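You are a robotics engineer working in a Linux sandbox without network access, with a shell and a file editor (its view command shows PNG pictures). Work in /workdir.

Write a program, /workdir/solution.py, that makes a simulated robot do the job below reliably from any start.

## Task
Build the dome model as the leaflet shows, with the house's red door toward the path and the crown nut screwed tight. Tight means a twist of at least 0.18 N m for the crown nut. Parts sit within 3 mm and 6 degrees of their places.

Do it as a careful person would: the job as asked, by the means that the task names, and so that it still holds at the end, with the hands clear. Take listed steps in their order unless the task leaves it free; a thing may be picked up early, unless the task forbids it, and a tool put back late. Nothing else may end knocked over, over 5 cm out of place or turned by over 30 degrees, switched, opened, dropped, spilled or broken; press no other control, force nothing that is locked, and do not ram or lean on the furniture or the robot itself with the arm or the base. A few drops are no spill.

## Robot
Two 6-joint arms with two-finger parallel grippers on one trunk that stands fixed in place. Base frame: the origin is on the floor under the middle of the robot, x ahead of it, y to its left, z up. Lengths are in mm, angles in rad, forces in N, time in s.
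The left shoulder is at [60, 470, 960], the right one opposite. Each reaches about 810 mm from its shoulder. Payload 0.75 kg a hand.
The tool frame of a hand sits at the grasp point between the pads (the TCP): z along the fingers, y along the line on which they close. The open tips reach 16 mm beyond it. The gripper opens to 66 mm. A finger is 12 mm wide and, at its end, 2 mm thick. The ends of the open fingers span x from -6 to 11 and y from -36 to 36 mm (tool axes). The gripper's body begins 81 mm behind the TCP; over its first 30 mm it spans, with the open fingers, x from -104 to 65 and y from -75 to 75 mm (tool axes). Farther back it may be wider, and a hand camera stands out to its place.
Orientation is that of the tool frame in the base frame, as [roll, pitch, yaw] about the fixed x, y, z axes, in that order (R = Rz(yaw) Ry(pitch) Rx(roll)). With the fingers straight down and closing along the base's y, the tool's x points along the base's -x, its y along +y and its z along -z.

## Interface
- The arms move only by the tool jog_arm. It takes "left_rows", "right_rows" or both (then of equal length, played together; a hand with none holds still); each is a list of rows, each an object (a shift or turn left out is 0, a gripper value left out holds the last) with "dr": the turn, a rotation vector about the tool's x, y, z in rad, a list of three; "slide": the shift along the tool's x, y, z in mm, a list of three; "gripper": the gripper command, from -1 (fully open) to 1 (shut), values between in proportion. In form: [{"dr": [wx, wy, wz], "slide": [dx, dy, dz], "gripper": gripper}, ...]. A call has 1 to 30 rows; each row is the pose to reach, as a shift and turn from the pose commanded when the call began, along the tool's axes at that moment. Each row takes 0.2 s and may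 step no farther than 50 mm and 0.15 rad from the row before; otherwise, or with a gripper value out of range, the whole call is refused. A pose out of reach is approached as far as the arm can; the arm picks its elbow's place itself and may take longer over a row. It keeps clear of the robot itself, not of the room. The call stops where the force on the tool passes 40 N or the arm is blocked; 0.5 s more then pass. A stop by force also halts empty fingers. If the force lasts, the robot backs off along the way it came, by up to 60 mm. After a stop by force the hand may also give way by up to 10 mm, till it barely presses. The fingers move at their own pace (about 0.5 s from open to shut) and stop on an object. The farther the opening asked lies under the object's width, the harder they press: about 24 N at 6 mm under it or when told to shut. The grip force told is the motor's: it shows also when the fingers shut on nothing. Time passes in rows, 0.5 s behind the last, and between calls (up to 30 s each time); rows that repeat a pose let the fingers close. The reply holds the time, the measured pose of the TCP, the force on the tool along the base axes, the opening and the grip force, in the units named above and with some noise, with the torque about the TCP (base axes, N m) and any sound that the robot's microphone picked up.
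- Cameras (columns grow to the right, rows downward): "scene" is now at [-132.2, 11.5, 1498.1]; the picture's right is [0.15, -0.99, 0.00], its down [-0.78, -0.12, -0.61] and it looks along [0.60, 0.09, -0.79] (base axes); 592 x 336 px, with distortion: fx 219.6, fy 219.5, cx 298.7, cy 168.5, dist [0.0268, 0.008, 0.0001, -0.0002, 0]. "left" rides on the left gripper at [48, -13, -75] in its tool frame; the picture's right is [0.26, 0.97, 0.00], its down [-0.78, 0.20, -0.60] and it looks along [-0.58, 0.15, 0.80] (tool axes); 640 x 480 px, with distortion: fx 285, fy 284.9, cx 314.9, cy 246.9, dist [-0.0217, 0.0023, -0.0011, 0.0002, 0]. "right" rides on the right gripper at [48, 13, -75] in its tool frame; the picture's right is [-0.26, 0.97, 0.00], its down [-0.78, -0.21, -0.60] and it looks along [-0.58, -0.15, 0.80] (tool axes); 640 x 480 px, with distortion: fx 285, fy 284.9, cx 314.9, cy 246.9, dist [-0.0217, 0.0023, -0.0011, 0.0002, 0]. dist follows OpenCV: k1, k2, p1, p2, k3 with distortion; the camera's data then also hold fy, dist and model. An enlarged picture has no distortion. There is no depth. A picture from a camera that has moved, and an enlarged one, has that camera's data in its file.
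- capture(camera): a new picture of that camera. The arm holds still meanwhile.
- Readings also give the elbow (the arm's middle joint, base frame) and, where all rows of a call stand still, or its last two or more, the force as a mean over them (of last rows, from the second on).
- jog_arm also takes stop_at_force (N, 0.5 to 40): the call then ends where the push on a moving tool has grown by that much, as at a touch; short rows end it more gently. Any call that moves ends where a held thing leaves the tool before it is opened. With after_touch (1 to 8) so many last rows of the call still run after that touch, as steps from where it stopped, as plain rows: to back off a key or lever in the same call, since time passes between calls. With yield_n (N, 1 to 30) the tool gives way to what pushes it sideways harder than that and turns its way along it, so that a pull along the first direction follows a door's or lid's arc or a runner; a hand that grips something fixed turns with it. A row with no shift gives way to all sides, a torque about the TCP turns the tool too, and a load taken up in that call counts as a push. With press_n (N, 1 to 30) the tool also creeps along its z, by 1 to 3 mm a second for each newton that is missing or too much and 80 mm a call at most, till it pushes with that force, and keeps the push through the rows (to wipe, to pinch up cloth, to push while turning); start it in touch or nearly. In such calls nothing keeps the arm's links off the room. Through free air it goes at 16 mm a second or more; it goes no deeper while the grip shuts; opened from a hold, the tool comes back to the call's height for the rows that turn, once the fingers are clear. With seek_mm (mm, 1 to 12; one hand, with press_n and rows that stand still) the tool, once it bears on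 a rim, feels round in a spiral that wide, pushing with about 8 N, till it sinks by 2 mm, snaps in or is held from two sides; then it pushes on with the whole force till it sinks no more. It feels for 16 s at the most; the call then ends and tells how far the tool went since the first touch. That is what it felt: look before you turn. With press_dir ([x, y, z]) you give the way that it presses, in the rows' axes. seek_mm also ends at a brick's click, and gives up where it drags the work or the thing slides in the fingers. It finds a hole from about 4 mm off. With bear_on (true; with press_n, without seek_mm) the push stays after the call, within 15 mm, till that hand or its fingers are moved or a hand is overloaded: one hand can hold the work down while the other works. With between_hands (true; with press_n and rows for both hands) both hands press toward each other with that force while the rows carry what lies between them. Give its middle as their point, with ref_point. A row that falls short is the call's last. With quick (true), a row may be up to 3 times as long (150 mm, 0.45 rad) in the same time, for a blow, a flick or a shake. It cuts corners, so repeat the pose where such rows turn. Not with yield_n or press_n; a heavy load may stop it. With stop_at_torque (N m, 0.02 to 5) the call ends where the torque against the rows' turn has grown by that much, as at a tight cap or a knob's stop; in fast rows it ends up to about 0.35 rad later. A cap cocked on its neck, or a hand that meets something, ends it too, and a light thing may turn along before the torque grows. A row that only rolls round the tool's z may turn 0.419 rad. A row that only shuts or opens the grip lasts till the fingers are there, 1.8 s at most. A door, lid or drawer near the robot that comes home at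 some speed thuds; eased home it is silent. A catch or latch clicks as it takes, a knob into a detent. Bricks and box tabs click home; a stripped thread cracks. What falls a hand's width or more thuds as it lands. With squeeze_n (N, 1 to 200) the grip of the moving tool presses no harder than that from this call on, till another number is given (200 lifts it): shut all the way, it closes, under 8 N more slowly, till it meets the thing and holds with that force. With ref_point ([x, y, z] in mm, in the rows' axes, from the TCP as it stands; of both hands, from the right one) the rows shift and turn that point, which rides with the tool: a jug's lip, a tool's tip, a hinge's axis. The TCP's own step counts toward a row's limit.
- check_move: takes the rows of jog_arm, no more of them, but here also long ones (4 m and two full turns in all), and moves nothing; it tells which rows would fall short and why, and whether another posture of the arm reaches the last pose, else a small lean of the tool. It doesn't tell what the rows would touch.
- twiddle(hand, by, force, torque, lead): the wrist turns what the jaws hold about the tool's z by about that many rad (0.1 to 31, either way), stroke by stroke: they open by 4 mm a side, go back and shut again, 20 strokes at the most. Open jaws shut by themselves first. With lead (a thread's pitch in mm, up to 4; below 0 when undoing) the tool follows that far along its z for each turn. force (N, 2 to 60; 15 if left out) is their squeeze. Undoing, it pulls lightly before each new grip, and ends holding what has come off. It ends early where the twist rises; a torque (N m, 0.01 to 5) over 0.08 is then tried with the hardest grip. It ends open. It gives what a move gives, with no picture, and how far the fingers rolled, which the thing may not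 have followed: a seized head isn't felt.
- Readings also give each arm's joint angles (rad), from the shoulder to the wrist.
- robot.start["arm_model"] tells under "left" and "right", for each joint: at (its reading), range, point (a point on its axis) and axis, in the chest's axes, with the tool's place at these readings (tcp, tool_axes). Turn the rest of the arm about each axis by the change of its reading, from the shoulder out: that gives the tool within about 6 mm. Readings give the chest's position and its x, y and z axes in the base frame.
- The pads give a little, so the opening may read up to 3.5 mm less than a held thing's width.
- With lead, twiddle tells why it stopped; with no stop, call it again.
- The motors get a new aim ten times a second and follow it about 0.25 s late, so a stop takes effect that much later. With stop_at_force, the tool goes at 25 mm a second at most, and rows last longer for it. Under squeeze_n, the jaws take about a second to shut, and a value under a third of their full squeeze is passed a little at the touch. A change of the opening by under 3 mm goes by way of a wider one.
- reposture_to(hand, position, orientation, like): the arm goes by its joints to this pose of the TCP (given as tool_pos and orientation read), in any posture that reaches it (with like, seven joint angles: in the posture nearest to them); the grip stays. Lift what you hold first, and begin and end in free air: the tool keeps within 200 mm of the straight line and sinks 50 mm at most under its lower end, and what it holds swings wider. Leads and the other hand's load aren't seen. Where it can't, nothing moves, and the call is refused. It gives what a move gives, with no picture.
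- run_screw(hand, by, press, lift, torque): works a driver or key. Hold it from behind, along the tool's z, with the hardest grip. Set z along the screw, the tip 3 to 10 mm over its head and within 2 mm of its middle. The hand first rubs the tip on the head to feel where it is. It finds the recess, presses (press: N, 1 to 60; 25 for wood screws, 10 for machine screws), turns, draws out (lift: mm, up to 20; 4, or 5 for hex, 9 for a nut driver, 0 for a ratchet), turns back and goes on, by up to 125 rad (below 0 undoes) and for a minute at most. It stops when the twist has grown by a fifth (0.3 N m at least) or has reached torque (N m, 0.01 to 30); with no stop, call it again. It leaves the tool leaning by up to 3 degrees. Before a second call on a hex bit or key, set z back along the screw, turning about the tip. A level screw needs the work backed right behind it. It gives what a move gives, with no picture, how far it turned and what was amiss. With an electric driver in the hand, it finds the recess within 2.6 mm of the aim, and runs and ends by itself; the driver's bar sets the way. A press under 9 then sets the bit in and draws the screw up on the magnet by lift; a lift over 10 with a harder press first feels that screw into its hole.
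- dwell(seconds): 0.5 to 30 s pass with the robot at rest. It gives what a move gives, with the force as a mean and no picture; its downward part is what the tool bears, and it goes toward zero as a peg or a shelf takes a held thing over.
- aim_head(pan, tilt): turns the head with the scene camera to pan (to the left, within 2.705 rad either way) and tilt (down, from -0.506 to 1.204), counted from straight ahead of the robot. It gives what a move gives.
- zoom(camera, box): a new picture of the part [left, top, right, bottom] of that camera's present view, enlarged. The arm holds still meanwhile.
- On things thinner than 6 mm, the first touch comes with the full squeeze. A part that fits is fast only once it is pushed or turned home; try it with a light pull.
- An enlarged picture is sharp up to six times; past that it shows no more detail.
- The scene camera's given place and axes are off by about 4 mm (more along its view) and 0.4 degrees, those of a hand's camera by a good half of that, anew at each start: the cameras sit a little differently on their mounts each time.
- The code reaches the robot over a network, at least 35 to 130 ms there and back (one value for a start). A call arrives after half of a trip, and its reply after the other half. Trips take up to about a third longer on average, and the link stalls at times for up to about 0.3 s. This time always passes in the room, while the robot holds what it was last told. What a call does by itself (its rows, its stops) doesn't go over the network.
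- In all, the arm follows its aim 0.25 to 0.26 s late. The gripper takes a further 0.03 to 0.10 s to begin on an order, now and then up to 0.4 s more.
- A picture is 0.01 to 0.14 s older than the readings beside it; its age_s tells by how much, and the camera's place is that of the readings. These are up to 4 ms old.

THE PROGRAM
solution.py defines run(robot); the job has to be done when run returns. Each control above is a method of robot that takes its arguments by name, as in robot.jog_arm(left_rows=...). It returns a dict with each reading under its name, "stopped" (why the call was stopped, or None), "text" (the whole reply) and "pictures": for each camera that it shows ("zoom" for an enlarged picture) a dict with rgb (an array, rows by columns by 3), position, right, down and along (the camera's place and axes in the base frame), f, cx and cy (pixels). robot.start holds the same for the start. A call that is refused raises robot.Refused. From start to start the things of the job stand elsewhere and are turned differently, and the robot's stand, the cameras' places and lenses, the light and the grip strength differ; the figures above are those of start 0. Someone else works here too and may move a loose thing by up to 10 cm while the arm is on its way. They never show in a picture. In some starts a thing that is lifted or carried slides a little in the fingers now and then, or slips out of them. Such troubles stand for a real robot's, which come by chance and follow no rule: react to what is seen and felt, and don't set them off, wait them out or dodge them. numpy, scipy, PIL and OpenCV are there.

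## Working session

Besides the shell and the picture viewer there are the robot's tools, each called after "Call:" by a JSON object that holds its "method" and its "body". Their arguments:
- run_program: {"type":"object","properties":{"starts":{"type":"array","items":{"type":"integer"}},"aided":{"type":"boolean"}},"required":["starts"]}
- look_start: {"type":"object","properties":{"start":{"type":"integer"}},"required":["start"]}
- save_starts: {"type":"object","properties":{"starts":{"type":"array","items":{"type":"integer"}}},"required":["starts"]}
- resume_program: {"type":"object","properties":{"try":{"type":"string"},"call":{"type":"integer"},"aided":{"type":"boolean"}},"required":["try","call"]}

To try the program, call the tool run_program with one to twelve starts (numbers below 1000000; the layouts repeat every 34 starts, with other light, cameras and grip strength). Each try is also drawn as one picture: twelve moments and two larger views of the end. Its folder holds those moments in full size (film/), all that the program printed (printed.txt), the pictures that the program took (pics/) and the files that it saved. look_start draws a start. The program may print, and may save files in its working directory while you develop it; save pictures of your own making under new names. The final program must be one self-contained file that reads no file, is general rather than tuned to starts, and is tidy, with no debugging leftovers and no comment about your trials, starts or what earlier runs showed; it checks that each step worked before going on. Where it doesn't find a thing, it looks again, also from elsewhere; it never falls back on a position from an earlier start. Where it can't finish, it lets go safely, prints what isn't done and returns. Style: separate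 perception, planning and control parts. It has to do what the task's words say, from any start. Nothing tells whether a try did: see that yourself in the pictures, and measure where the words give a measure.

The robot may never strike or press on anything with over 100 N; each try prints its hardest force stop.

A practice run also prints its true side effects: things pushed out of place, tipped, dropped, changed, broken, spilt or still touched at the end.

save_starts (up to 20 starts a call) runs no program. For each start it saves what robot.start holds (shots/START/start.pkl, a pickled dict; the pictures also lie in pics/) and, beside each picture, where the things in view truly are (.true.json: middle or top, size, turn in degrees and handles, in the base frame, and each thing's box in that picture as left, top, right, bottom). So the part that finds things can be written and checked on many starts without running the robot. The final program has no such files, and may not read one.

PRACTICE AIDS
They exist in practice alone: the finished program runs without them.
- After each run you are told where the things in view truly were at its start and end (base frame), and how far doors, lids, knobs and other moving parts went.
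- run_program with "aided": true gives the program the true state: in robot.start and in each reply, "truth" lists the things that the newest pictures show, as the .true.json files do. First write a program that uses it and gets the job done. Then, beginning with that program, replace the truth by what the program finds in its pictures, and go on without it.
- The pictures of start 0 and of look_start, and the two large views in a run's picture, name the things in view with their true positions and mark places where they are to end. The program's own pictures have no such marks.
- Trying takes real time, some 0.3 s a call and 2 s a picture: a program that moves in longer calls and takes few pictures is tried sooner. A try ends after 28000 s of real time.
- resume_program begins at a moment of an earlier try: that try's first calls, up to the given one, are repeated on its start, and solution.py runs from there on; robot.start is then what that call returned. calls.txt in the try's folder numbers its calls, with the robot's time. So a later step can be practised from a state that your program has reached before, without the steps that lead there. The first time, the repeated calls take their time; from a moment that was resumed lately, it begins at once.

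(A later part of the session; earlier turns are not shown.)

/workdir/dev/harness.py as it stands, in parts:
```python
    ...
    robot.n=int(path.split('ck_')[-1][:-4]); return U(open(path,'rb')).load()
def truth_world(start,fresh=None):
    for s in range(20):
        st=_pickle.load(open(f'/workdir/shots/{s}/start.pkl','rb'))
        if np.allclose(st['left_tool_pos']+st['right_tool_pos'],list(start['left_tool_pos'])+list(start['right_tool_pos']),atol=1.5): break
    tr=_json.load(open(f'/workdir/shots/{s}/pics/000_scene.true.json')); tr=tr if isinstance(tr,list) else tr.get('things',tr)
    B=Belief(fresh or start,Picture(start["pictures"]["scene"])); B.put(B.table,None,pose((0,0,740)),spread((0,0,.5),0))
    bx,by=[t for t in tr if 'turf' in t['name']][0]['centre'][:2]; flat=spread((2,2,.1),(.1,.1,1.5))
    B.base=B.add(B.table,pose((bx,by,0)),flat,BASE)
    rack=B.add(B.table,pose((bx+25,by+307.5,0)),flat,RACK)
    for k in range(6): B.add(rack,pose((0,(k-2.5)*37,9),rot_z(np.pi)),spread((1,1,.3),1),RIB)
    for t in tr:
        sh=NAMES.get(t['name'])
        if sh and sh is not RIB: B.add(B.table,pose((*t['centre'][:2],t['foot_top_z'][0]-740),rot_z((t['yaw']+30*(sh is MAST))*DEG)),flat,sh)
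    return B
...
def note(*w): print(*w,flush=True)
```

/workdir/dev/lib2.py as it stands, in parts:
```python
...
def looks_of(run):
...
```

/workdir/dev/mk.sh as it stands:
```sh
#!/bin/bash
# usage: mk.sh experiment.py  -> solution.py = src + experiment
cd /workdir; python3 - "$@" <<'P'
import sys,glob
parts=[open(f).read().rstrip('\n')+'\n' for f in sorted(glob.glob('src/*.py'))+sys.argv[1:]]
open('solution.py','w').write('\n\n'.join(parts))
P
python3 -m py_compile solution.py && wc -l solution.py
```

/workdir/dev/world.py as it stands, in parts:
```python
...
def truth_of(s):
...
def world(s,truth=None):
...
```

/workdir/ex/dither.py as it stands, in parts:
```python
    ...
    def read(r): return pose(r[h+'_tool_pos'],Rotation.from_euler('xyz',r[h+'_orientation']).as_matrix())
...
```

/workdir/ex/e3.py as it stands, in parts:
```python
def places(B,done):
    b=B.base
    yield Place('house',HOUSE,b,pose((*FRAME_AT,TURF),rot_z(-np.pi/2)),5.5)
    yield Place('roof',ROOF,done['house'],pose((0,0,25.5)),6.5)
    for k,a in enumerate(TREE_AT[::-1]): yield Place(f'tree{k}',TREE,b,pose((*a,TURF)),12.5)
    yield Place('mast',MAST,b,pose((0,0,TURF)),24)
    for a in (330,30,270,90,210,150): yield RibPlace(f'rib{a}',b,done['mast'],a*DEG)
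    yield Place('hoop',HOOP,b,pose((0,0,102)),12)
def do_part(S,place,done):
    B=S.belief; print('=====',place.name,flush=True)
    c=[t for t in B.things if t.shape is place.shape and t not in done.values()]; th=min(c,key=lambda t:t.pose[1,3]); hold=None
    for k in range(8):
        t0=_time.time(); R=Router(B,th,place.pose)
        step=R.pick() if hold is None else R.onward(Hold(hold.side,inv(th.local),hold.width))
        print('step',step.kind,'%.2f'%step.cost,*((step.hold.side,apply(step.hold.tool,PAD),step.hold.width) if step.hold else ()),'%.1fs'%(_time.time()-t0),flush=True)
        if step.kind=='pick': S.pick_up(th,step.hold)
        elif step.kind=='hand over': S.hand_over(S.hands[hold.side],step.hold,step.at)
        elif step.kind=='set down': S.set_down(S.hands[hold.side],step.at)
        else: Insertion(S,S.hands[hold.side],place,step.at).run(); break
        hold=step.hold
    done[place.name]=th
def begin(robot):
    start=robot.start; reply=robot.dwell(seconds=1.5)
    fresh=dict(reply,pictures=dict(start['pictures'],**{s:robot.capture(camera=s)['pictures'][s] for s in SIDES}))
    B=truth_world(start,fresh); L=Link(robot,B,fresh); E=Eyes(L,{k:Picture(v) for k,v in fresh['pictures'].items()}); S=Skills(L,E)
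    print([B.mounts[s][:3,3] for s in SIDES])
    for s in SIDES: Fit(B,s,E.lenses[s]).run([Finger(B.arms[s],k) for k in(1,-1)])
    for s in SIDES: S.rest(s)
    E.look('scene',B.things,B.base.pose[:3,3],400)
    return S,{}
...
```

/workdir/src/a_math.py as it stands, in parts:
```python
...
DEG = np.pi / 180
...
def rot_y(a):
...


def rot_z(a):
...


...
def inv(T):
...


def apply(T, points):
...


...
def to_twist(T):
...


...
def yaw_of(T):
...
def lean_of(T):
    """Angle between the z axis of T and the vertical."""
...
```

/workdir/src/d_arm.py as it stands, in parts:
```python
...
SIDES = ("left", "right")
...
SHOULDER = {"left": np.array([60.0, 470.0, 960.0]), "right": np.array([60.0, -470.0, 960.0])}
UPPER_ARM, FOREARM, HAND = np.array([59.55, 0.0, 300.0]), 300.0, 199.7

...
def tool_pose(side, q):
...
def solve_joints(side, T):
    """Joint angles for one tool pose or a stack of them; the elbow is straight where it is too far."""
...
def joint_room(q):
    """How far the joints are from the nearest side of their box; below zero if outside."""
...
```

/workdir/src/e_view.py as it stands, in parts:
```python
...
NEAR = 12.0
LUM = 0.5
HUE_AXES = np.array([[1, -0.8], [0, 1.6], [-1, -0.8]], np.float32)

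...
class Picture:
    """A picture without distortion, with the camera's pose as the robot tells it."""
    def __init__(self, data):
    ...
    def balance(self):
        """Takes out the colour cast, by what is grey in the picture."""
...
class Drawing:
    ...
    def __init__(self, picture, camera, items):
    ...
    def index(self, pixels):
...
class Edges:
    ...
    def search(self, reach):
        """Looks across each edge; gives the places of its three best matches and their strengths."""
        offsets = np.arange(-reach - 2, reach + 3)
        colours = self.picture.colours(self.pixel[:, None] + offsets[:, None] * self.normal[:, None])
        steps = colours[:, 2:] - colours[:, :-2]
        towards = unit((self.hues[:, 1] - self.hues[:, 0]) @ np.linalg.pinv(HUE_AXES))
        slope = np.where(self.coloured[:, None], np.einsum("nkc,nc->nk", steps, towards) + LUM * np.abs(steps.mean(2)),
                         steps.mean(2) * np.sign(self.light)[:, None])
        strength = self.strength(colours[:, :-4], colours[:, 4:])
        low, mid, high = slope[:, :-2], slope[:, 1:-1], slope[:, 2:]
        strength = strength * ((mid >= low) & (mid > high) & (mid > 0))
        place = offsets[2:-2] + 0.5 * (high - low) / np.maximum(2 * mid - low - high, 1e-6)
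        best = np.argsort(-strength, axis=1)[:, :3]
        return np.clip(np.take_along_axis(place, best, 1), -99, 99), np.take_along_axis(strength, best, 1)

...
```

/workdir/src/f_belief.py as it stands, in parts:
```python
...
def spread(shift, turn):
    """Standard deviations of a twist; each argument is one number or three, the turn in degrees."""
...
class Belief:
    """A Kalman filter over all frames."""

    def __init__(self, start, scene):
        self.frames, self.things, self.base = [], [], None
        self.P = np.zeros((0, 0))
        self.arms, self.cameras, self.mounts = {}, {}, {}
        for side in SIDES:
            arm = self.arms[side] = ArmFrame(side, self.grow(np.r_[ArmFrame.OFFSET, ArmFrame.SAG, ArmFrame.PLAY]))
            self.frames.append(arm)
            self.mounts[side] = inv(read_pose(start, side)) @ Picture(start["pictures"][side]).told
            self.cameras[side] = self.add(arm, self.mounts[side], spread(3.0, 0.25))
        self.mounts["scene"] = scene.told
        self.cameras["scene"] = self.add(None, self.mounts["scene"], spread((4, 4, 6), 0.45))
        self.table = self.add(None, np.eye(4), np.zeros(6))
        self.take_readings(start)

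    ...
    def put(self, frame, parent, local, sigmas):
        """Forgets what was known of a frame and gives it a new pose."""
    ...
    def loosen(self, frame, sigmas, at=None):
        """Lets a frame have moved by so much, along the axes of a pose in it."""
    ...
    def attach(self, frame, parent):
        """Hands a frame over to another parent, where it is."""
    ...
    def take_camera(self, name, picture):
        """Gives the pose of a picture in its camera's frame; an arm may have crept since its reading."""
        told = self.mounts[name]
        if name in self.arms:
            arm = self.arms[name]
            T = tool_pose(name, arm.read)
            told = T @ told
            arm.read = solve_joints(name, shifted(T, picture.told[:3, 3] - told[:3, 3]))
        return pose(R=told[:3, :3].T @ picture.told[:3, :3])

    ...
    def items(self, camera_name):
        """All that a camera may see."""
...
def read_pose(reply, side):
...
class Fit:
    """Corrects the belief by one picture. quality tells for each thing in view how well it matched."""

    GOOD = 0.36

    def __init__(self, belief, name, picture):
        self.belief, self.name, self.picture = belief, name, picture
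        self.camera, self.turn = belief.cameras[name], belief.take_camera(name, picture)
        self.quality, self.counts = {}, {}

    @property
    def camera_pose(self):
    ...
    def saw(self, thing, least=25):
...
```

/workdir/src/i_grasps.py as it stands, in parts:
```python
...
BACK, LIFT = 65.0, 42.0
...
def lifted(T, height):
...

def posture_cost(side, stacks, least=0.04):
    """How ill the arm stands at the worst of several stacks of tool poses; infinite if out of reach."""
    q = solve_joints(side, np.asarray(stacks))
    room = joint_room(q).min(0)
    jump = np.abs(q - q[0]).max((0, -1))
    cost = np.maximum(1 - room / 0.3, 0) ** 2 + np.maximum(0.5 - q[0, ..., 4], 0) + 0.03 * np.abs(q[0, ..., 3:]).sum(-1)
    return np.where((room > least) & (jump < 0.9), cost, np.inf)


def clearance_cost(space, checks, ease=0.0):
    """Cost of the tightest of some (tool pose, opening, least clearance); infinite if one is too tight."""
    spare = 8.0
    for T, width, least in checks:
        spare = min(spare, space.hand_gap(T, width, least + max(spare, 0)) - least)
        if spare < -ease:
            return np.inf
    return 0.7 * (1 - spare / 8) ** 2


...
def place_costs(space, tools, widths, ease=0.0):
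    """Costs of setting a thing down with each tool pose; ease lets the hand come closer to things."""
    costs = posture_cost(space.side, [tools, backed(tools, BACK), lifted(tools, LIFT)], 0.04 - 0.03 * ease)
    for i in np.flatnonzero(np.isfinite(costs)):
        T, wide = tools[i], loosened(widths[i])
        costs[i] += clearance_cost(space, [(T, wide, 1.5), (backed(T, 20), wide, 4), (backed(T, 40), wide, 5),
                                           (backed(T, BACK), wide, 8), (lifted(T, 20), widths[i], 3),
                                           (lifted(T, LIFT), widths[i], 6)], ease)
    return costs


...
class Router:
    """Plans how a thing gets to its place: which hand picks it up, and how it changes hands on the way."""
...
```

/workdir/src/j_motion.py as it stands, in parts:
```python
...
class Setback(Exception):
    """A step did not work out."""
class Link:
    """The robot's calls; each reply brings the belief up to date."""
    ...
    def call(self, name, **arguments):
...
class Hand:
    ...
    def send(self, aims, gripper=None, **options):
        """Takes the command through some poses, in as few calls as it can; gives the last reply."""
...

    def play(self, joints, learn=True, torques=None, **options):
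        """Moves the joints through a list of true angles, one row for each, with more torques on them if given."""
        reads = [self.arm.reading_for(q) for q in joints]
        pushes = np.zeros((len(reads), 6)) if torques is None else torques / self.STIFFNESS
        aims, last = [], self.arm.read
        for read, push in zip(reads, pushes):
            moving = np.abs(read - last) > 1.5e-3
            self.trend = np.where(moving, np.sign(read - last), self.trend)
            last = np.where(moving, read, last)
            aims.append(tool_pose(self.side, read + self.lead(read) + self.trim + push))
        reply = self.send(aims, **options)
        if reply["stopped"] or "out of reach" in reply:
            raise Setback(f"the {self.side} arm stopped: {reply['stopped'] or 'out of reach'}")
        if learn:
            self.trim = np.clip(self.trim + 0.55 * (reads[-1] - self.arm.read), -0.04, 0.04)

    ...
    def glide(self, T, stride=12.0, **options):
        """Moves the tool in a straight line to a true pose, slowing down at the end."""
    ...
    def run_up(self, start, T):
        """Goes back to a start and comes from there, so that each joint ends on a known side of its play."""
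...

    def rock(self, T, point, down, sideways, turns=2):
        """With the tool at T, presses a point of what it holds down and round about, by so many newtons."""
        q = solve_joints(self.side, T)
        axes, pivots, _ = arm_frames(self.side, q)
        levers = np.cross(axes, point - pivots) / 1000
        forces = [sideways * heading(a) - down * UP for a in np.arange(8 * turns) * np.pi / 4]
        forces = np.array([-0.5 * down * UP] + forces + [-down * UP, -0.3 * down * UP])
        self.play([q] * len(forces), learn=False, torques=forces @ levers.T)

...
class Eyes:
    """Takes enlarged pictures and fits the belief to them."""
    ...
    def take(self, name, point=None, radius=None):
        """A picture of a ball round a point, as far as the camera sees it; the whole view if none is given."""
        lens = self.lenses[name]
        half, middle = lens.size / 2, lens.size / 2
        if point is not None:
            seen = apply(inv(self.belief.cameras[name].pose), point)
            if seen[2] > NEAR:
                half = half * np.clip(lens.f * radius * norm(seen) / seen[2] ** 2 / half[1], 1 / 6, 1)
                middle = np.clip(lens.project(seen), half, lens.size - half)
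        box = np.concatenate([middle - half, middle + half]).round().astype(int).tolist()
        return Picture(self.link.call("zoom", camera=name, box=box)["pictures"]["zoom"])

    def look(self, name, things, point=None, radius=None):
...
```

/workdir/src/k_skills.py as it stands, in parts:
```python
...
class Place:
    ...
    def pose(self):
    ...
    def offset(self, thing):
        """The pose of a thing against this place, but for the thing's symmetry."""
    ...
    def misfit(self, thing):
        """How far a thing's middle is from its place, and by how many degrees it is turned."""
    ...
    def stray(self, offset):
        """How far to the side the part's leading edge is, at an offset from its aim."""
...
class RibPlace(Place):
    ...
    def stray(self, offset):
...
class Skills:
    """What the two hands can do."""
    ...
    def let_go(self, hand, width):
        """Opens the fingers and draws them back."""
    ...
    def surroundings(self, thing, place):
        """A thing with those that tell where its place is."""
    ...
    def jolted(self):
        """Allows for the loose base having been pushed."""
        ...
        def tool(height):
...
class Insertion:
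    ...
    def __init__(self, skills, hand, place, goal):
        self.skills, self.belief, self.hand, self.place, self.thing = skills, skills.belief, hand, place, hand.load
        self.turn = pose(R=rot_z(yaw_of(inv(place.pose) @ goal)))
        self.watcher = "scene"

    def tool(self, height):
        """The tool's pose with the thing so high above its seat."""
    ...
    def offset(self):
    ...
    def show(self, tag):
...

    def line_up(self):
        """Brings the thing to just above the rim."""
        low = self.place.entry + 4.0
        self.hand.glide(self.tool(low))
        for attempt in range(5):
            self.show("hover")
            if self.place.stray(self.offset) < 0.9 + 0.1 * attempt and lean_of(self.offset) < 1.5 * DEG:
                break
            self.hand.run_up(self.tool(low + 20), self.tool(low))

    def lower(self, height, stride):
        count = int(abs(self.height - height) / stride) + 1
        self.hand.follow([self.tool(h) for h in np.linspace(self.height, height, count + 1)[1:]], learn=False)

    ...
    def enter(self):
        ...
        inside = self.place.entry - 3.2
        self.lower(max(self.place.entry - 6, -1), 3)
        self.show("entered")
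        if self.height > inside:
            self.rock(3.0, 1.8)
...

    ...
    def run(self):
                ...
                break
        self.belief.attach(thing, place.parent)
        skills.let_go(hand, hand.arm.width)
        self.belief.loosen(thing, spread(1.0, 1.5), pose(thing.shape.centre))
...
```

```bash
cd /workdir/dev; sed -n '/===== rib30/,$p' ../runs/019_start13/printed.txt | cut -c1-160 | head -30; python3 - <<'E'
from lib2 import *
for lk in looks_of('019_start13')[-5:]: print(lk[0],lk[1],{k:v[0] for k,v in lk[4].items()})
for run in ['019_start3','019_start8','019_start9','019_start13']:
    print(run,[ (l[0],round(l[4][l[1]][0][4],2)) for l in looks_of(run) if l[1]!='scene' and l[4][l[1]][1]<55 and l[3][0][2] is not None][::3])
E
```

```text
===== rib30
step pick 4.32 left [-7.12  0.   53.86] 6.0 1.0s
   [205] look left: rack:0.59/303 base:0.63/200 rib:0.67/75 rib:0.69/65 rib:0.59/58 rib:0.66/57 rib:0.52/48 mast:0.46/36 tree:0.54/34 cam [ 1.08 -1.73 -0.21  0.
   [208] look left: rib:0.52/98 cam [ 0.56 -1.62  0.53 -0.13 -0.01  0.02]
   home_in [ 0.09 -0.04  0.11  0.14  0.13 -0.17] 0.05360804242121375
   grip 5.0 6.0 23.3
   [212] look left: rib:0.53/85 cam [ 0.9  -1.45  0.03 -0.02  0.01 -0.  ]
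   in hand [0.52 0.77 0.64 0.46 0.42 0.19]
step hand over 4.09 right [-59.     0.   115.69] 6.0 0.2s
   [216] look left: rib:0.57/85 cam [-0.25 -0.82 -0.13  0.    0.01  0.01]
   [221] look right: base:0.61/154 rack:0.66/122 mast:0.54/98 rib:0.46/67 rib:0.53/45 roof:0.60/26 tree:0.56/17 tree:0.50/12 house:0.56/9 cam [-0.73  0.98 -0.55
   [224] look right: rib:0.42/74 cam [-0.58 -0.59  0.02  0.02  0.01 -0.01]
   home_in [ 1.13  0.03  0.97 -0.15  0.31 -0.11] 0.4762877580262037
   grip 5.2 6.0 23.1
   [229] look right: rib:0.43/70 cam [-0.83 -0.11  0.22 -0.01 -0.01  0.  ]
   in hand [ 1.47  0.28 -1.21 -0.34 -0.    0.31]
step set in 2.21 0.2s
   [232] look right: base:0.68/214 rib:0.46/72 cam [-0.79  0.07 -0.05  0.08 -0.16 -0.07]
   [235] look left: base:0.56/260 mast:0.52/74 rack:0.69/56 hoop:0.66/50 rib:0.37/41 rib:0.57/26 tree:0.65/20 tree:0.72/16 cam [ 1.32 -1.5   0.23  0.05 -0.15 -0
Traceback (most recent call last):
  File "solution.py", line 2268, in run
    do_part(S,place,done); checkpoint(robot,(S,done),place.name)
    ~~~~~~~^^^^^^^^^^^^^^
  File "solution.py", line 2249, in do_part
    else: Insertion(S,S.hands[hold.side],place,step.at).run(); break
          ~~~~~~~~~~~~~~~~~~~~~~~~~~~~~~~~~~~~~~~~~~~~~~~~~^^
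221 right {'left': array([-0.814,  0.338,  1.814, -1.062,  0.617, -1.151]), 'right': array([ 1.174, -0.034,  1.847, -0.308,  0.679, -0.021])}
224 right {'left': array([-0.815,  0.338,  1.813, -1.058,  0.616, -1.154]), 'right': array([ 1.16 ,  0.083,  1.844, -0.369,  0.591,  0.053])}
229 right {'left': array([-0.727,  0.173,  1.898, -0.966,  0.723, -1.212]), 'right': array([ 1.143,  0.134,  1.832, -0.365,  0.521,  0.053])}
232 right {'left': array([ 0.358, -0.338,  1.817,  0.012,  1.658,  0.004]), 'right': array([ 0.871,  1.036,  0.37 , -0.167,  1.268,  0.376])}
235 left {'left': array([-0.36 ,  0.758,  0.787, -0.358,  1.466,  1.483]), 'right': array([ 0.87 ,  1.048,  0.344, -0.165,  1.284,  0.374])}
019_start3 [(21, np.float64(0.94)), (55, np.float64(1.1)), (76, np.float64(1.02)), (101, np.float64(0.6)), (117, np.float64(0.58)), (142, np.float64(0.63)), (162, np.float64(0.57)), (179, np.float64(0.46)), (198, np.float64(0.43)), (219, np.float64(1.06)), (240, np.float64(0.43)), (250, np.float64(0.46)), (267, np.float64(0.49)), (278, np.float64(0.49)), (293, np.float64(0.53)), (307, np.float64(0.5)), (319, np.float64(0.43))]
019_start8 [(20, np.float64(0.59)), (35, np.float64(0.58)), (58, np.float64(0.69)), (79, np.float64(1.15)), (92, np.float64(0.95)), (111, np.float64(1.1)), (130, np.float64(0.82)), (147, np.float64(0.81))]
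019_start9 [(19, np.float64(0.96)), (35, np.float64(1.0)), (60, np.float64(1.14)), (83, np.float64(0.92)), (107, np.float64(0.6)), (120, np.float64(0.54)), (139, np.float64(0.49)), (157, np.float64(0.46)), (178, np.float64(0.88)), (199, np.float64(0.81)), (211, np.float64(0.87)), (226, np.float64(0.91)), (237, np.float64(0.88)), (252, np.float64(0.95)), (266, np.float64(0.95)), (278, np.float64(0.96)), (299, np.float64(0.67)), (329, np.float64(0.38)), (346, np.float64(0.31)), (357, np.float64(0.35)), (374, np.float64(0.3)), (390, np.float64(0.29)), (402, np.float64(0.25)), (425, np.float64(1.43))]
019_start13 [(10, np.float64(1.24)), (30, np.float64(0.85)), (54, np.float64(1.09)), (79, np.float64(0.57)), (92, np.float64(0.47)), (113, np.float64(0.87)), (128, np.float64(1.27)), (149, np.float64(0.63)), (170, np.float64(1.26)), (198, np.float64(1.01)), (221, np.float64(0.68))]
```

```bash
cd /workdir; python3 - <<'E'
def sub(p,a,b,n=1):
    s=open(p).read(); assert s.count(a)>=1,(p,a); open(p,'w').write(s.replace(a,b))
def cut(p,a,b,new):
    s=open(p).read(); i=s.index(a); j=s.index(b,i) if b else len(s); open(p,'w').write(s[:i]+new+s[j:])
open('/workdir/dev/ed.py','w').write('''def sub(p,a,b):
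    p='/workdir/'+p; s=open(p).read(); assert s.count(a)==1,(p,a,s.count(a)); open(p,'w').write(s.replace(a,b))
def cut(p,a,b,new):
    p='/workdir/'+p; s=open(p).read(); assert s.count(a)==1,(p,a,s.count(a)); i=s.index(a); j=s.index(b,i) if b else len(s); open(p,'w').write(s[:i]+new+s[j:])
''')
sub('src/e_view.py','LUM = 0.5\n','')
sub('src/e_view.py','+ LUM * np.abs','+ 0.5 * np.abs')
sub('src/d_arm.py','UPPER_ARM, FOREARM','CAMERA_AT = {"left": (47.7, -12.6, -75.05), "right": (47.7, 12.6, -75.05)}\nUPPER_ARM, FOREARM')
sub('src/f_belief.py','self.arms, self.cameras, self.mounts = {}, {}, {}','self.arms, self.cameras, self.mounts, self.biases = {}, {}, {}, {}')
sub('src/f_belief.py','''            self.mounts[side] = inv(read_pose(start, side)) @ Picture(start["pictures"][side]).told
''','''            T, told = read_pose(start, side), lenses[side].told
            self.mounts[side] = pose(CAMERA_AT[side], (inv(T) @ told)[:3, :3])
            self.biases[side] = told[:3, 3] - apply(T, CAMERA_AT[side])
''')
sub('src/f_belief.py','def __init__(self, start, scene):','def __init__(self, start, lenses):')
sub('src/f_belief.py','self.mounts["scene"] = scene.told','self.mounts["scene"] = lenses["scene"].told')
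sub('src/f_belief.py','picture.told[:3, 3] - told[:3, 3]))','picture.told[:3, 3] - told[:3, 3] - self.biases[name]))')
sub('src/f_belief.py','GOOD = 0.36','GOOD = 0.45')
sub('src/j_motion.py','''        return Picture(self.link.call("zoom", camera=name, box=box)["pictures"]["zoom"])
''','''        picture = Picture(self.link.call("zoom", camera=name, box=box)["pictures"]["zoom"])
        picture.gain = lens.gain
        return picture
''')
sub('src/j_motion.py','''    def rock(self, T, point,''','''    def carry_on(self, tools):
        """Moves the command as a list of poses moves from its first, so that no joint crosses its play unasked."""
        joints = solve_joints(self.side, np.array(tools))
        commands = solve_joints(self.side, self.aim) + joints[1:] - joints[0]
        self.check(self.send([tool_pose(self.side, q) for q in commands]))

    def rock(self, T, point,''')
sub('src/j_motion.py','''        reply = self.send(aims, **options)
        if reply["stopped"] or "out of reach" in reply:
            raise Setback(f"the {self.side} arm stopped: {reply['stopped'] or 'out of reach'}")
''','''        self.check(self.send(aims, **options))
''')
sub('src/j_motion.py','''    def play(self, joints''','''    def check(self, reply):
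        if self.lost:
            raise Setback(f"the {self.side} arm stopped: {reply['stopped'] or 'out of reach'}")

    def play(self, joints''')
# planning
cut('src/i_grasps.py','def posture_cost(','def clearance_cost','''def posture_cost(side, stacks, least=0.06):
    """How ill the arm stands at the worst of several stacks of tool poses; infinite if out of reach."""
    q = solve_joints(side, np.asarray(stacks))
    room = joint_room(q).min(0)
    jump = np.abs(q - q[0]).max((0, -1))
    straight = 1.5 * np.maximum(0.6 - q[0, ..., 4], 0) + 1.5 * np.maximum(0.85 - q[..., 2].min(0), 0)
    cost = np.maximum(1 - room / 0.3, 0) ** 2 + straight + 0.03 * np.abs(q[0, ..., 3:]).sum(-1)
    return np.where((room > least) & (jump < 0.9), cost, np.inf)


''')
sub('src/i_grasps.py','lifted(tools, LIFT)], 0.04 - 0.03 * ease)','lifted(tools, LIFT + 15)], 0.1 - 0.03 * ease)')
cut('src/k_skills.py','    def line_up(self):','    def lower(self','''    def line_up(self):
        """Brings the thing to just above the rim."""
        low = self.place.entry + 3.5
        self.hand.glide(self.tool(low))
        for attempt in range(5):
            self.hand.run_up(self.tool(low + 20), self.tool(low))
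            self.show("hover")
            if self.place.stray(self.offset) < 0.9 + 0.1 * attempt and lean_of(self.offset) < 1.5 * DEG:
                break

''')
sub('src/k_skills.py','''        self.lower(max(self.place.entry - 6, -1), 3)
''','''        self.hand.carry_on([self.tool(h) for h in np.linspace(self.height, max(self.place.entry - 6, -1), 5)])
''')
cut('src/k_skills.py','        self.belief.attach(thing, place.parent)\n        skills.let_go',None,'''        self.release()

    def release(self):
        """Lets go, and looks whether the thing sits."""
        skills, place, thing = self.skills, self.place, self.thing
        drop = max(self.height, 0)
        skills.let_go(self.hand, self.hand.arm.width)
        skills.jolted()
        self.belief.put(thing, place.parent, place.local @ self.turn, np.zeros(6))
        for scale in (1, 3):
            self.belief.loosen(thing, scale * spread((0.6, 0.6, 1 + 0.6 * drop), 1.5))
            fits = [skills.eyes.look(name, skills.surroundings(thing, place), thing.middle, thing.shape.radius + 35)
                    for name in (self.hand.side, self.watcher)]
            if any(fit.saw(thing) for fit in fits):
                break
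        note("   placed", to_twist(place.offset(thing)) * (1, 1, 1, 57, 57, 57), place.misfit(thing))
''')
sub('dev/harness.py','''def truth_world(start,fresh=None):''','''def truth_world(start,fresh,lenses):''')
sub('dev/harness.py','''B=Belief(fresh or start,Picture(start["pictures"]["scene"]));''','''B=Belief(fresh,lenses);''')
sub('ex/e3.py','''    B=truth_world(start,fresh); L=Link(robot,B,fresh); E=Eyes(L,{k:Picture(v) for k,v in fresh['pictures'].items()}); S=Skills(L,E)
    print([B.mounts[s][:3,3] for s in SIDES])''','''    lenses={k:Picture(v).balance() for k,v in fresh['pictures'].items()}
    B=truth_world(start,fresh,lenses); L=Link(robot,B,fresh); E=Eyes(L,lenses); S=Skills(L,E)
    print(B.biases,[l.gain for l in lenses.values()])''')
sub('ex/e3.py','R=Router(B,th,place.pose)','R=Router(B,th,place.aim)')
sub('ex/e3.py',"pose((0,0,102)),12)","pose((0,0,103.7)),12)")
sub('ex/e3.py',"pose((0,0,25.5)),6.5)","pose((0,0,25.2)),6.8)")
E
cat dev/world.py
```

```text
from lib2 import *
NAMES={'plywood rib':RIB,'model tree':TREE,'dome mast':MAST,'model house':HOUSE,'house roof':ROOF,'pink hoop':HOOP,'crown nut':NUT}
def truth_of(s):
    d=json.load(open(f'/workdir/shots/{s}/pics/000_scene.true.json')); d=d if isinstance(d,list) else d.get('things',d)
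    return d
def world(s,truth=None):
    st=pickle.load(open(f'/workdir/shots/{s}/start.pkl','rb')); B=Belief(st,Picture(st['pictures']['scene']))
    B.put(B.table,None,pose((0,0,740)),spread((0,0,.5),0)); tr=truth or truth_of(s)
    b=[t for t in tr if 'turf' in t['name']][0]; bx,by=b['centre'][:2]
    B.base=B.add(B.table,pose((bx,by,0)),spread(1,1),BASE)
    rack=B.add(B.table,pose((bx+25,by+307.5,0)),spread(1,1),RACK)
    for k in range(6): B.add(rack,pose((0,(k-2.5)*37,9),rot_z(np.pi)),spread(1,1),RIB)
    for t in tr:
        sh=NAMES.get(t['name'])
        if sh and sh is not RIB: B.add(B.table,pose((*t['centre'][:2],t['foot_top_z'][0]-740),rot_z((t['yaw']+30*(sh is MAST))*DEG)),spread(1,1),sh)
    return B
def goals():
    g=[(HOUSE,pose((*FRAME_AT,18),rot_z(-np.pi/2))),(ROOF,pose((*FRAME_AT,43.5),rot_z(-np.pi/2)))]
    g+=[(TREE,pose((*a,18))) for a in TREE_AT[::-1]]+[(MAST,pose((0,0,18)))]
    g+=[(RIB,pose(118*heading(a*DEG)+18*UP,rot_z(a*DEG))) for a in (330,30,270,90,210,150)]
    return g+[(HOOP,pose((0,0,102))),(NUT,pose((0,0,163)))]
def describe(h,goal):
    T=goal@h.tool; z=T[:3,2]; p=apply(h.tool,PAD)
    return f'{h.side[0]} at{np.round(p)} w{h.width:.0f} lean{np.degrees(np.arccos(-z[2])):.0f} az{np.degrees(np.arctan2(z[1],z[0])):.0f} cam{"under" if T[2,0]<0 else "over"}'
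if __name__=='__main__':
  for s in map(int,sys.argv[1:]):
    B=world(s); print('start',s,B.base.pose[:2,3]); done=[]
    for sh,g in goals():
        c=[t for t in B.things if t.shape is sh and t not in done]
        if not c: print('missing',sh.name); continue
        th=c[0]; goal=B.base.pose@g; t0=time.time()
        txt=''; cost=None
        for k in range(6):
            R=Router(B,th,goal); st=R.pick() if th.parent not in B.arms.values() else R.onward(h)
            cost=st.cost if cost is None else cost
            if st.kind is None: txt+=' NO WAY'; break
            if st.kind=='pick': h=st.hold; txt+=' pick '+describe(h,th.pose); T0=th.pose; B.put(th,B.arms[h.side],inv(h.tool),spread(1,1))
            if st.kind=='hand over': h=st.hold; txt+=' |HO'; B.put(th,B.arms[h.side],inv(h.tool),spread(1,1))
            if st.kind=='set down': txt+=f' |DOWN{(inv(B.base.pose)@st.at)[:3,3].round()}'; B.put(th,B.table,inv(B.table.pose)@st.at,spread(1,1))
            if st.kind=='set in': txt+=f' | in({st.cost:.1f}) '+describe(h,st.at); break
        print(f'  {sh.name:6s}{np.degrees(yaw_of(g)):5.0f} cost {cost:.2f} {time.time()-t0:.1f}s',txt,flush=True)
        B.put(th,B.base,g,spread(1,1)); done.append(th)
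```

```bash
cd /workdir/dev; python3 - <<'E'
from ed import *
sub('src/k_skills.py','yaw_of(inv(place.pose) @ goal)','yaw_of(inv(place.aim) @ goal)')
sub('dev/world.py',"B=Belief(st,Picture(st['pictures']['scene']))","B=Belief(st,{k:Picture(v) for k,v in st['pictures'].items()})")
sub('dev/world.py',"rot_z(a*DEG))) for a in (330","rot_z(a*DEG)@rot_y(1.5*DEG))) for a in (330")
sub('dev/world.py',"pose((0,0,102))","pose((0,0,103.7))")
E
python3 - <<'E'
from world import *
print({s:tuple([t for t in truth_of(s) if 'turf' in t['name']][0]['centre'][:2]) for s in range(20)})
E
python3 world.py 0 3 > /tmp/w0.txt & python3 world.py 13 8 > /tmp/w1.txt; wait; cat /tmp/w0.txt /tmp/w1.txt | cut -c1-190
```

```text
{0: (570.0, 0.0), 1: (570.0, 0.0), 2: (470.0, 100.0), 3: (570.0, 0.0), 4: (520.0, 0.0), 5: (520.0, 0.0), 6: (520.0, 0.0), 7: (570.0, 0.0), 8: (420.0, 100.0), 9: (520.0, -50.0), 10: (420.0, 50.0), 11: (570.0, 0.0), 12: (470.0, 50.0), 13: (470.0, 0.0), 14: (520.0, 50.0), 15: (520.0, -50.0), 16: (470.0, 50.0), 17: (520.0, -50.0), 18: (470.0, -50.0), 19: (470.0, -100.0)}
start 0 [570.   0.]
  house   -90 cost 0.78 0.6s  pick r at[ 0.  0. 24.] w34 lean40 az169 camunder | in(0.2) r at[ 0.  0. 24.] w34 lean40 az90 camunder
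  roof    -90 cost 1.34 0.4s  pick r at[ 0.  0. 16.] w50 lean50 az17 camunder | in(-0.0) r at[ 0.  0. 16.] w50 lean50 az-0 camunder
  tree      0 cost 2.93 2.9s  pick l at[ 0.  0. 41.] w26 lean10 az-31 camunder |DOWN[-150.  115.    0.] pick r at[-0. -0. 41.] w26 lean40 az75 camunder | in(-0.2) r at[-0. -0. 41.] w26 lean4
  tree      0 cost 0.35 0.7s  pick l at[ 0.  0. 41.] w26 lean40 az-50 camover | in(-0.1) l at[ 0.  0. 41.] w26 lean40 az-15 camover
  mast      0 cost 0.43 2.7s  pick l at[ 0.  0. 55.] w14 lean50 az63 camunder | in(-0.1) l at[ 0.  0. 55.] w14 lean50 az-15 camunder
  rib     -30 cost 3.73 0.9s  pick l at[-3.  0. 40.] w6 lean60 az-0 camunder |HO | in(1.9) r at[-33.   0.  97.] w14 lean83 az53 camover
  rib      30 cost 5.07 1.0s  pick l at[-23.   0.  85.] w6 lean30 az-0 camunder |HO |HO | in(2.0) l at[-33.   0.  97.] w14 lean75 az-46 camover
  rib     -90 cost 2.62 1.7s  pick l at[-59.   0. 118.] w6 lean30 az-0 camunder |HO | in(0.7) r at[-3.  0. 40.] w6 lean62 az90 camover
  rib      90 cost 1.09 1.2s  pick l at[-3.  0. 40.] w6 lean60 az-0 camunder | in(0.3) l at[-3.  0. 40.] w6 lean62 az-90 camunder
  rib    -150 cost 2.30 1.8s  pick l at[-74.   0. 125.] w6 lean30 az-0 camunder |HO | in(0.3) r at[-7.  0. 56.] w6 lean62 az30 camover
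  rib     150 cost 0.32 1.0s  pick l at[-3.  0. 40.] w6 lean20 az-0 camunder | in(-0.1) l at[-3.  0. 40.] w6 lean22 az-30 camunder
  hoop      0 cost 0.86 1.3s  pick r at[-105.   28.   11.] w7 lean30 az-106 camover | in(-0.1) r at[-105.   28.   11.] w7 lean30 az-15 camover
  nut       0 cost 0.76 2.5s  pick r at[ 0. -0. 14.] w26 lean50 az-81 camunder | in(0.1) r at[ 0. -0. 14.] w26 lean50 az60 camunder
start 3 [570.   0.]
  house   -90 cost 0.85 0.6s  pick r at[ 0.  0. 24.] w46 lean40 az94 camover | in(0.4) r at[ 0.  0. 24.] w46 lean40 az0 camover
  roof    -90 cost 0.87 0.4s  pick r at[ 0.  0. 16.] w50 lean30 az-151 camover | in(0.4) r at[ 0.  0. 16.] w50 lean30 az0 camover
  tree      0 cost 2.92 3.0s  pick l at[ 0.  0. 41.] w26 lean10 az-23 camunder |DOWN[-150.  115.    0.] pick r at[-0. -0. 41.] w26 lean40 az75 camunder | in(-0.2) r at[-0. -0. 41.] w26 lean4
  tree      0 cost 0.35 0.8s  pick l at[ 0.  0. 41.] w26 lean40 az16 camunder | in(-0.2) l at[ 0.  0. 41.] w26 lean40 az-15 camunder
  mast      0 cost 0.64 2.1s  pick l at[ 0.  0. 85.] w14 lean60 az-19 camover | in(0.1) l at[ 0.  0. 85.] w14 lean60 az-75 camover
  rib     -30 cost 3.73 0.7s  pick l at[-3.  0. 40.] w6 lean60 az-0 camunder |HO | in(1.9) r at[-33.   0.  97.] w14 lean83 az53 camover
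  rib      30 cost 5.07 1.0s  pick l at[-23.   0.  85.] w6 lean30 az-0 camunder |HO |HO | in(2.0) l at[-33.   0.  97.] w14 lean75 az-46 camover
  rib     -90 cost 2.59 1.9s  pick l at[-59.   0. 118.] w6 lean30 az-0 camunder |HO | in(0.6) r at[-3.  0. 40.] w6 lean62 az90 camover
  rib      90 cost 1.09 1.4s  pick l at[-3.  0. 40.] w6 lean60 az-0 camunder | in(0.3) l at[-3.  0. 40.] w6 lean62 az-90 camunder
  rib    -150 cost 2.30 2.0s  pick l at[-74.   0. 125.] w6 lean30 az-0 camunder |HO | in(0.3) r at[-7.  0. 56.] w6 lean62 az30 camover
  rib     150 cost 0.32 1.1s  pick l at[-3.  0. 40.] w6 lean20 az-0 camunder | in(-0.1) l at[-3.  0. 40.] w6 lean22 az-30 camunder
  hoop      0 cost 0.86 1.3s  pick r at[  -0. -108.   11.] w7 lean30 az-90 camover | in(-0.1) r at[  -0. -108.   11.] w7 lean30 az-15 camover
  nut       0 cost 0.76 2.5s  pick r at[ 0.  0. 14.] w26 lean50 az-92 camunder | in(0.1) r at[ 0.  0. 14.] w26 lean50 az60 camunder
start 13 [470.   0.]
  house   -90 cost 0.39 1.0s  pick r at[ 0.  0. 24.] w34 lean20 az-98 camover | in(-0.1) r at[ 0.  0. 24.] w34 lean20 az90 camover
  roof    -90 cost 0.28 0.6s  pick r at[ 0.  0. 16.] w50 lean20 az178 camover | in(-0.2) r at[ 0.  0. 16.] w50 lean20 az-0 camover
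  tree      0 cost 0.44 1.3s  pick l at[-0.  0. 41.] w26 lean40 az-130 camover | in(-0.0) l at[-0.  0. 41.] w26 lean40 az-75 camover
  tree      0 cost 0.12 1.6s  pick l at[ 0. -0. 41.] w26 lean20 az-69 camunder | in(-0.4) l at[ 0. -0. 41.] w26 lean20 az-45 camunder
  mast      0 cost 0.24 3.7s  pick l at[ 0.  0. 55.] w14 lean50 az32 camunder | in(-0.3) l at[ 0.  0. 55.] w14 lean50 az-15 camunder
  rib     -30 cost 3.19 1.3s  pick l at[-74.   0. 125.] w6 lean20 az-0 camunder |HO | in(1.2) r at[-4.  0. 44.] w14 lean61 az53 camover
  rib      30 cost 4.75 1.5s  pick l at[-23.   0.  85.] w6 lean20 az-0 camover |HO |HO | in(1.3) l at[-4.  0. 44.] w14 lean61 az-53 camunder
  rib     -90 cost 1.89 2.8s  pick l at[-59.   0. 118.] w6 lean0 az0 camover |HO | in(-0.1) r at[-3.  0. 40.] w6 lean42 az90 camover
  rib      90 cost 0.80 1.9s  pick l at[-3.  0. 40.] w6 lean50 az-0 camunder | in(-0.0) l at[-3.  0. 40.] w6 lean52 az-90 camunder
  rib    -150 cost 2.07 2.3s  pick l at[-59.   0. 118.] w6 lean0 az0 camover |HO | in(0.2) r at[-3.  0. 40.] w6 lean62 az30 camunder
  rib     150 cost 0.33 1.5s  pick l at[-3.  0. 40.] w6 lean10 az-0 camunder | in(-0.1) l at[-3.  0. 40.] w6 lean12 az-30 camunder
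  hoop      0 cost 0.60 2.9s  pick r at[77. 77. 11.] w7 lean0 az0 camover | in(-0.1) r at[77. 77. 11.] w7 lean0 az0 camover
  nut       0 cost 0.59 3.5s  pick r at[ 0. -0. 14.] w26 lean40 az-177 camover | in(0.0) r at[ 0. -0. 14.] w26 lean40 az30 camover
start 8 [420. 100.]
  house   -90 cost 0.45 0.9s  pick r at[ 0.  0. 24.] w34 lean30 az-147 camover | in(0.0) r at[ 0.  0. 24.] w34 lean30 az90 camover
  roof    -90 cost 0.49 0.5s  pick l at[ 0.  0. 16.] w50 lean30 az-73 camunder | in(-0.2) l at[ 0.  0. 16.] w50 lean30 az-0 camunder
  tree      0 cost 0.09 2.3s  pick l at[ 0.  0. 41.] w26 lean10 az25 camunder | in(-0.4) l at[ 0.  0. 41.] w26 lean10 az-45 camunder
  tree      0 cost 0.06 2.5s  pick l at[ 0.  0. 41.] w26 lean0 az0 camover | in(-0.4) l at[ 0.  0. 41.] w26 lean0 az0 camover
  mast      0 cost 0.27 4.4s  pick l at[ 0.  0. 55.] w14 lean50 az-60 camunder | in(-0.3) l at[ 0.  0. 55.] w14 lean50 az-0 camunder
  rib     -30 cost 2.61 1.1s  pick l at[-59.   0. 118.] w6 lean10 az180 camunder | in(1.6) l at[-59.   0. 118.] w6 lean9 az-30 camunder
  rib      30 cost 1.50 1.3s  pick l at[-23.   0.  85.] w6 lean0 az0 camover | in(0.6) l at[-23.   0.  85.] w6 lean2 az-150 camunder
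  rib     -90 cost 1.93 3.0s  pick l at[-45.   0. 108.] w6 lean10 az-0 camunder |HO | in(0.0) r at[-3.  0. 40.] w6 lean72 az90 camunder
  rib      90 cost 1.18 1.8s  pick l at[-23.   0.  85.] w6 lean10 az-0 camunder | in(0.6) l at[-23.   0.  85.] w6 lean12 az-90 camunder
  rib    -150 cost 1.20 2.2s  pick l at[-23.   0.  85.] w6 lean10 az-0 camunder | in(0.6) l at[-23.   0.  85.] w6 lean12 az30 camunder
  rib     150 cost 0.43 1.3s  pick l at[-3.  0. 40.] w6 lean10 az-0 camunder | in(-0.1) l at[-3.  0. 40.] w6 lean12 az-30 camunder
  hoop      0 cost 0.80 2.5s  pick r at[  0. 108.  11.] w7 lean20 az-103 camover | in(-0.1) r at[  0. 108.  11.] w7 lean20 az-15 camover
  nut       0 cost 0.67 3.7s  pick r at[ 0.  0. 14.] w26 lean40 az88 camunder | in(-0.0) r at[ 0.  0. 14.] w26 lean40 az60 camunder
```

```bash
cd /workdir; dev/mk.sh dev/harness.py ex/e3.py
```

```text
2312 solution.py
```

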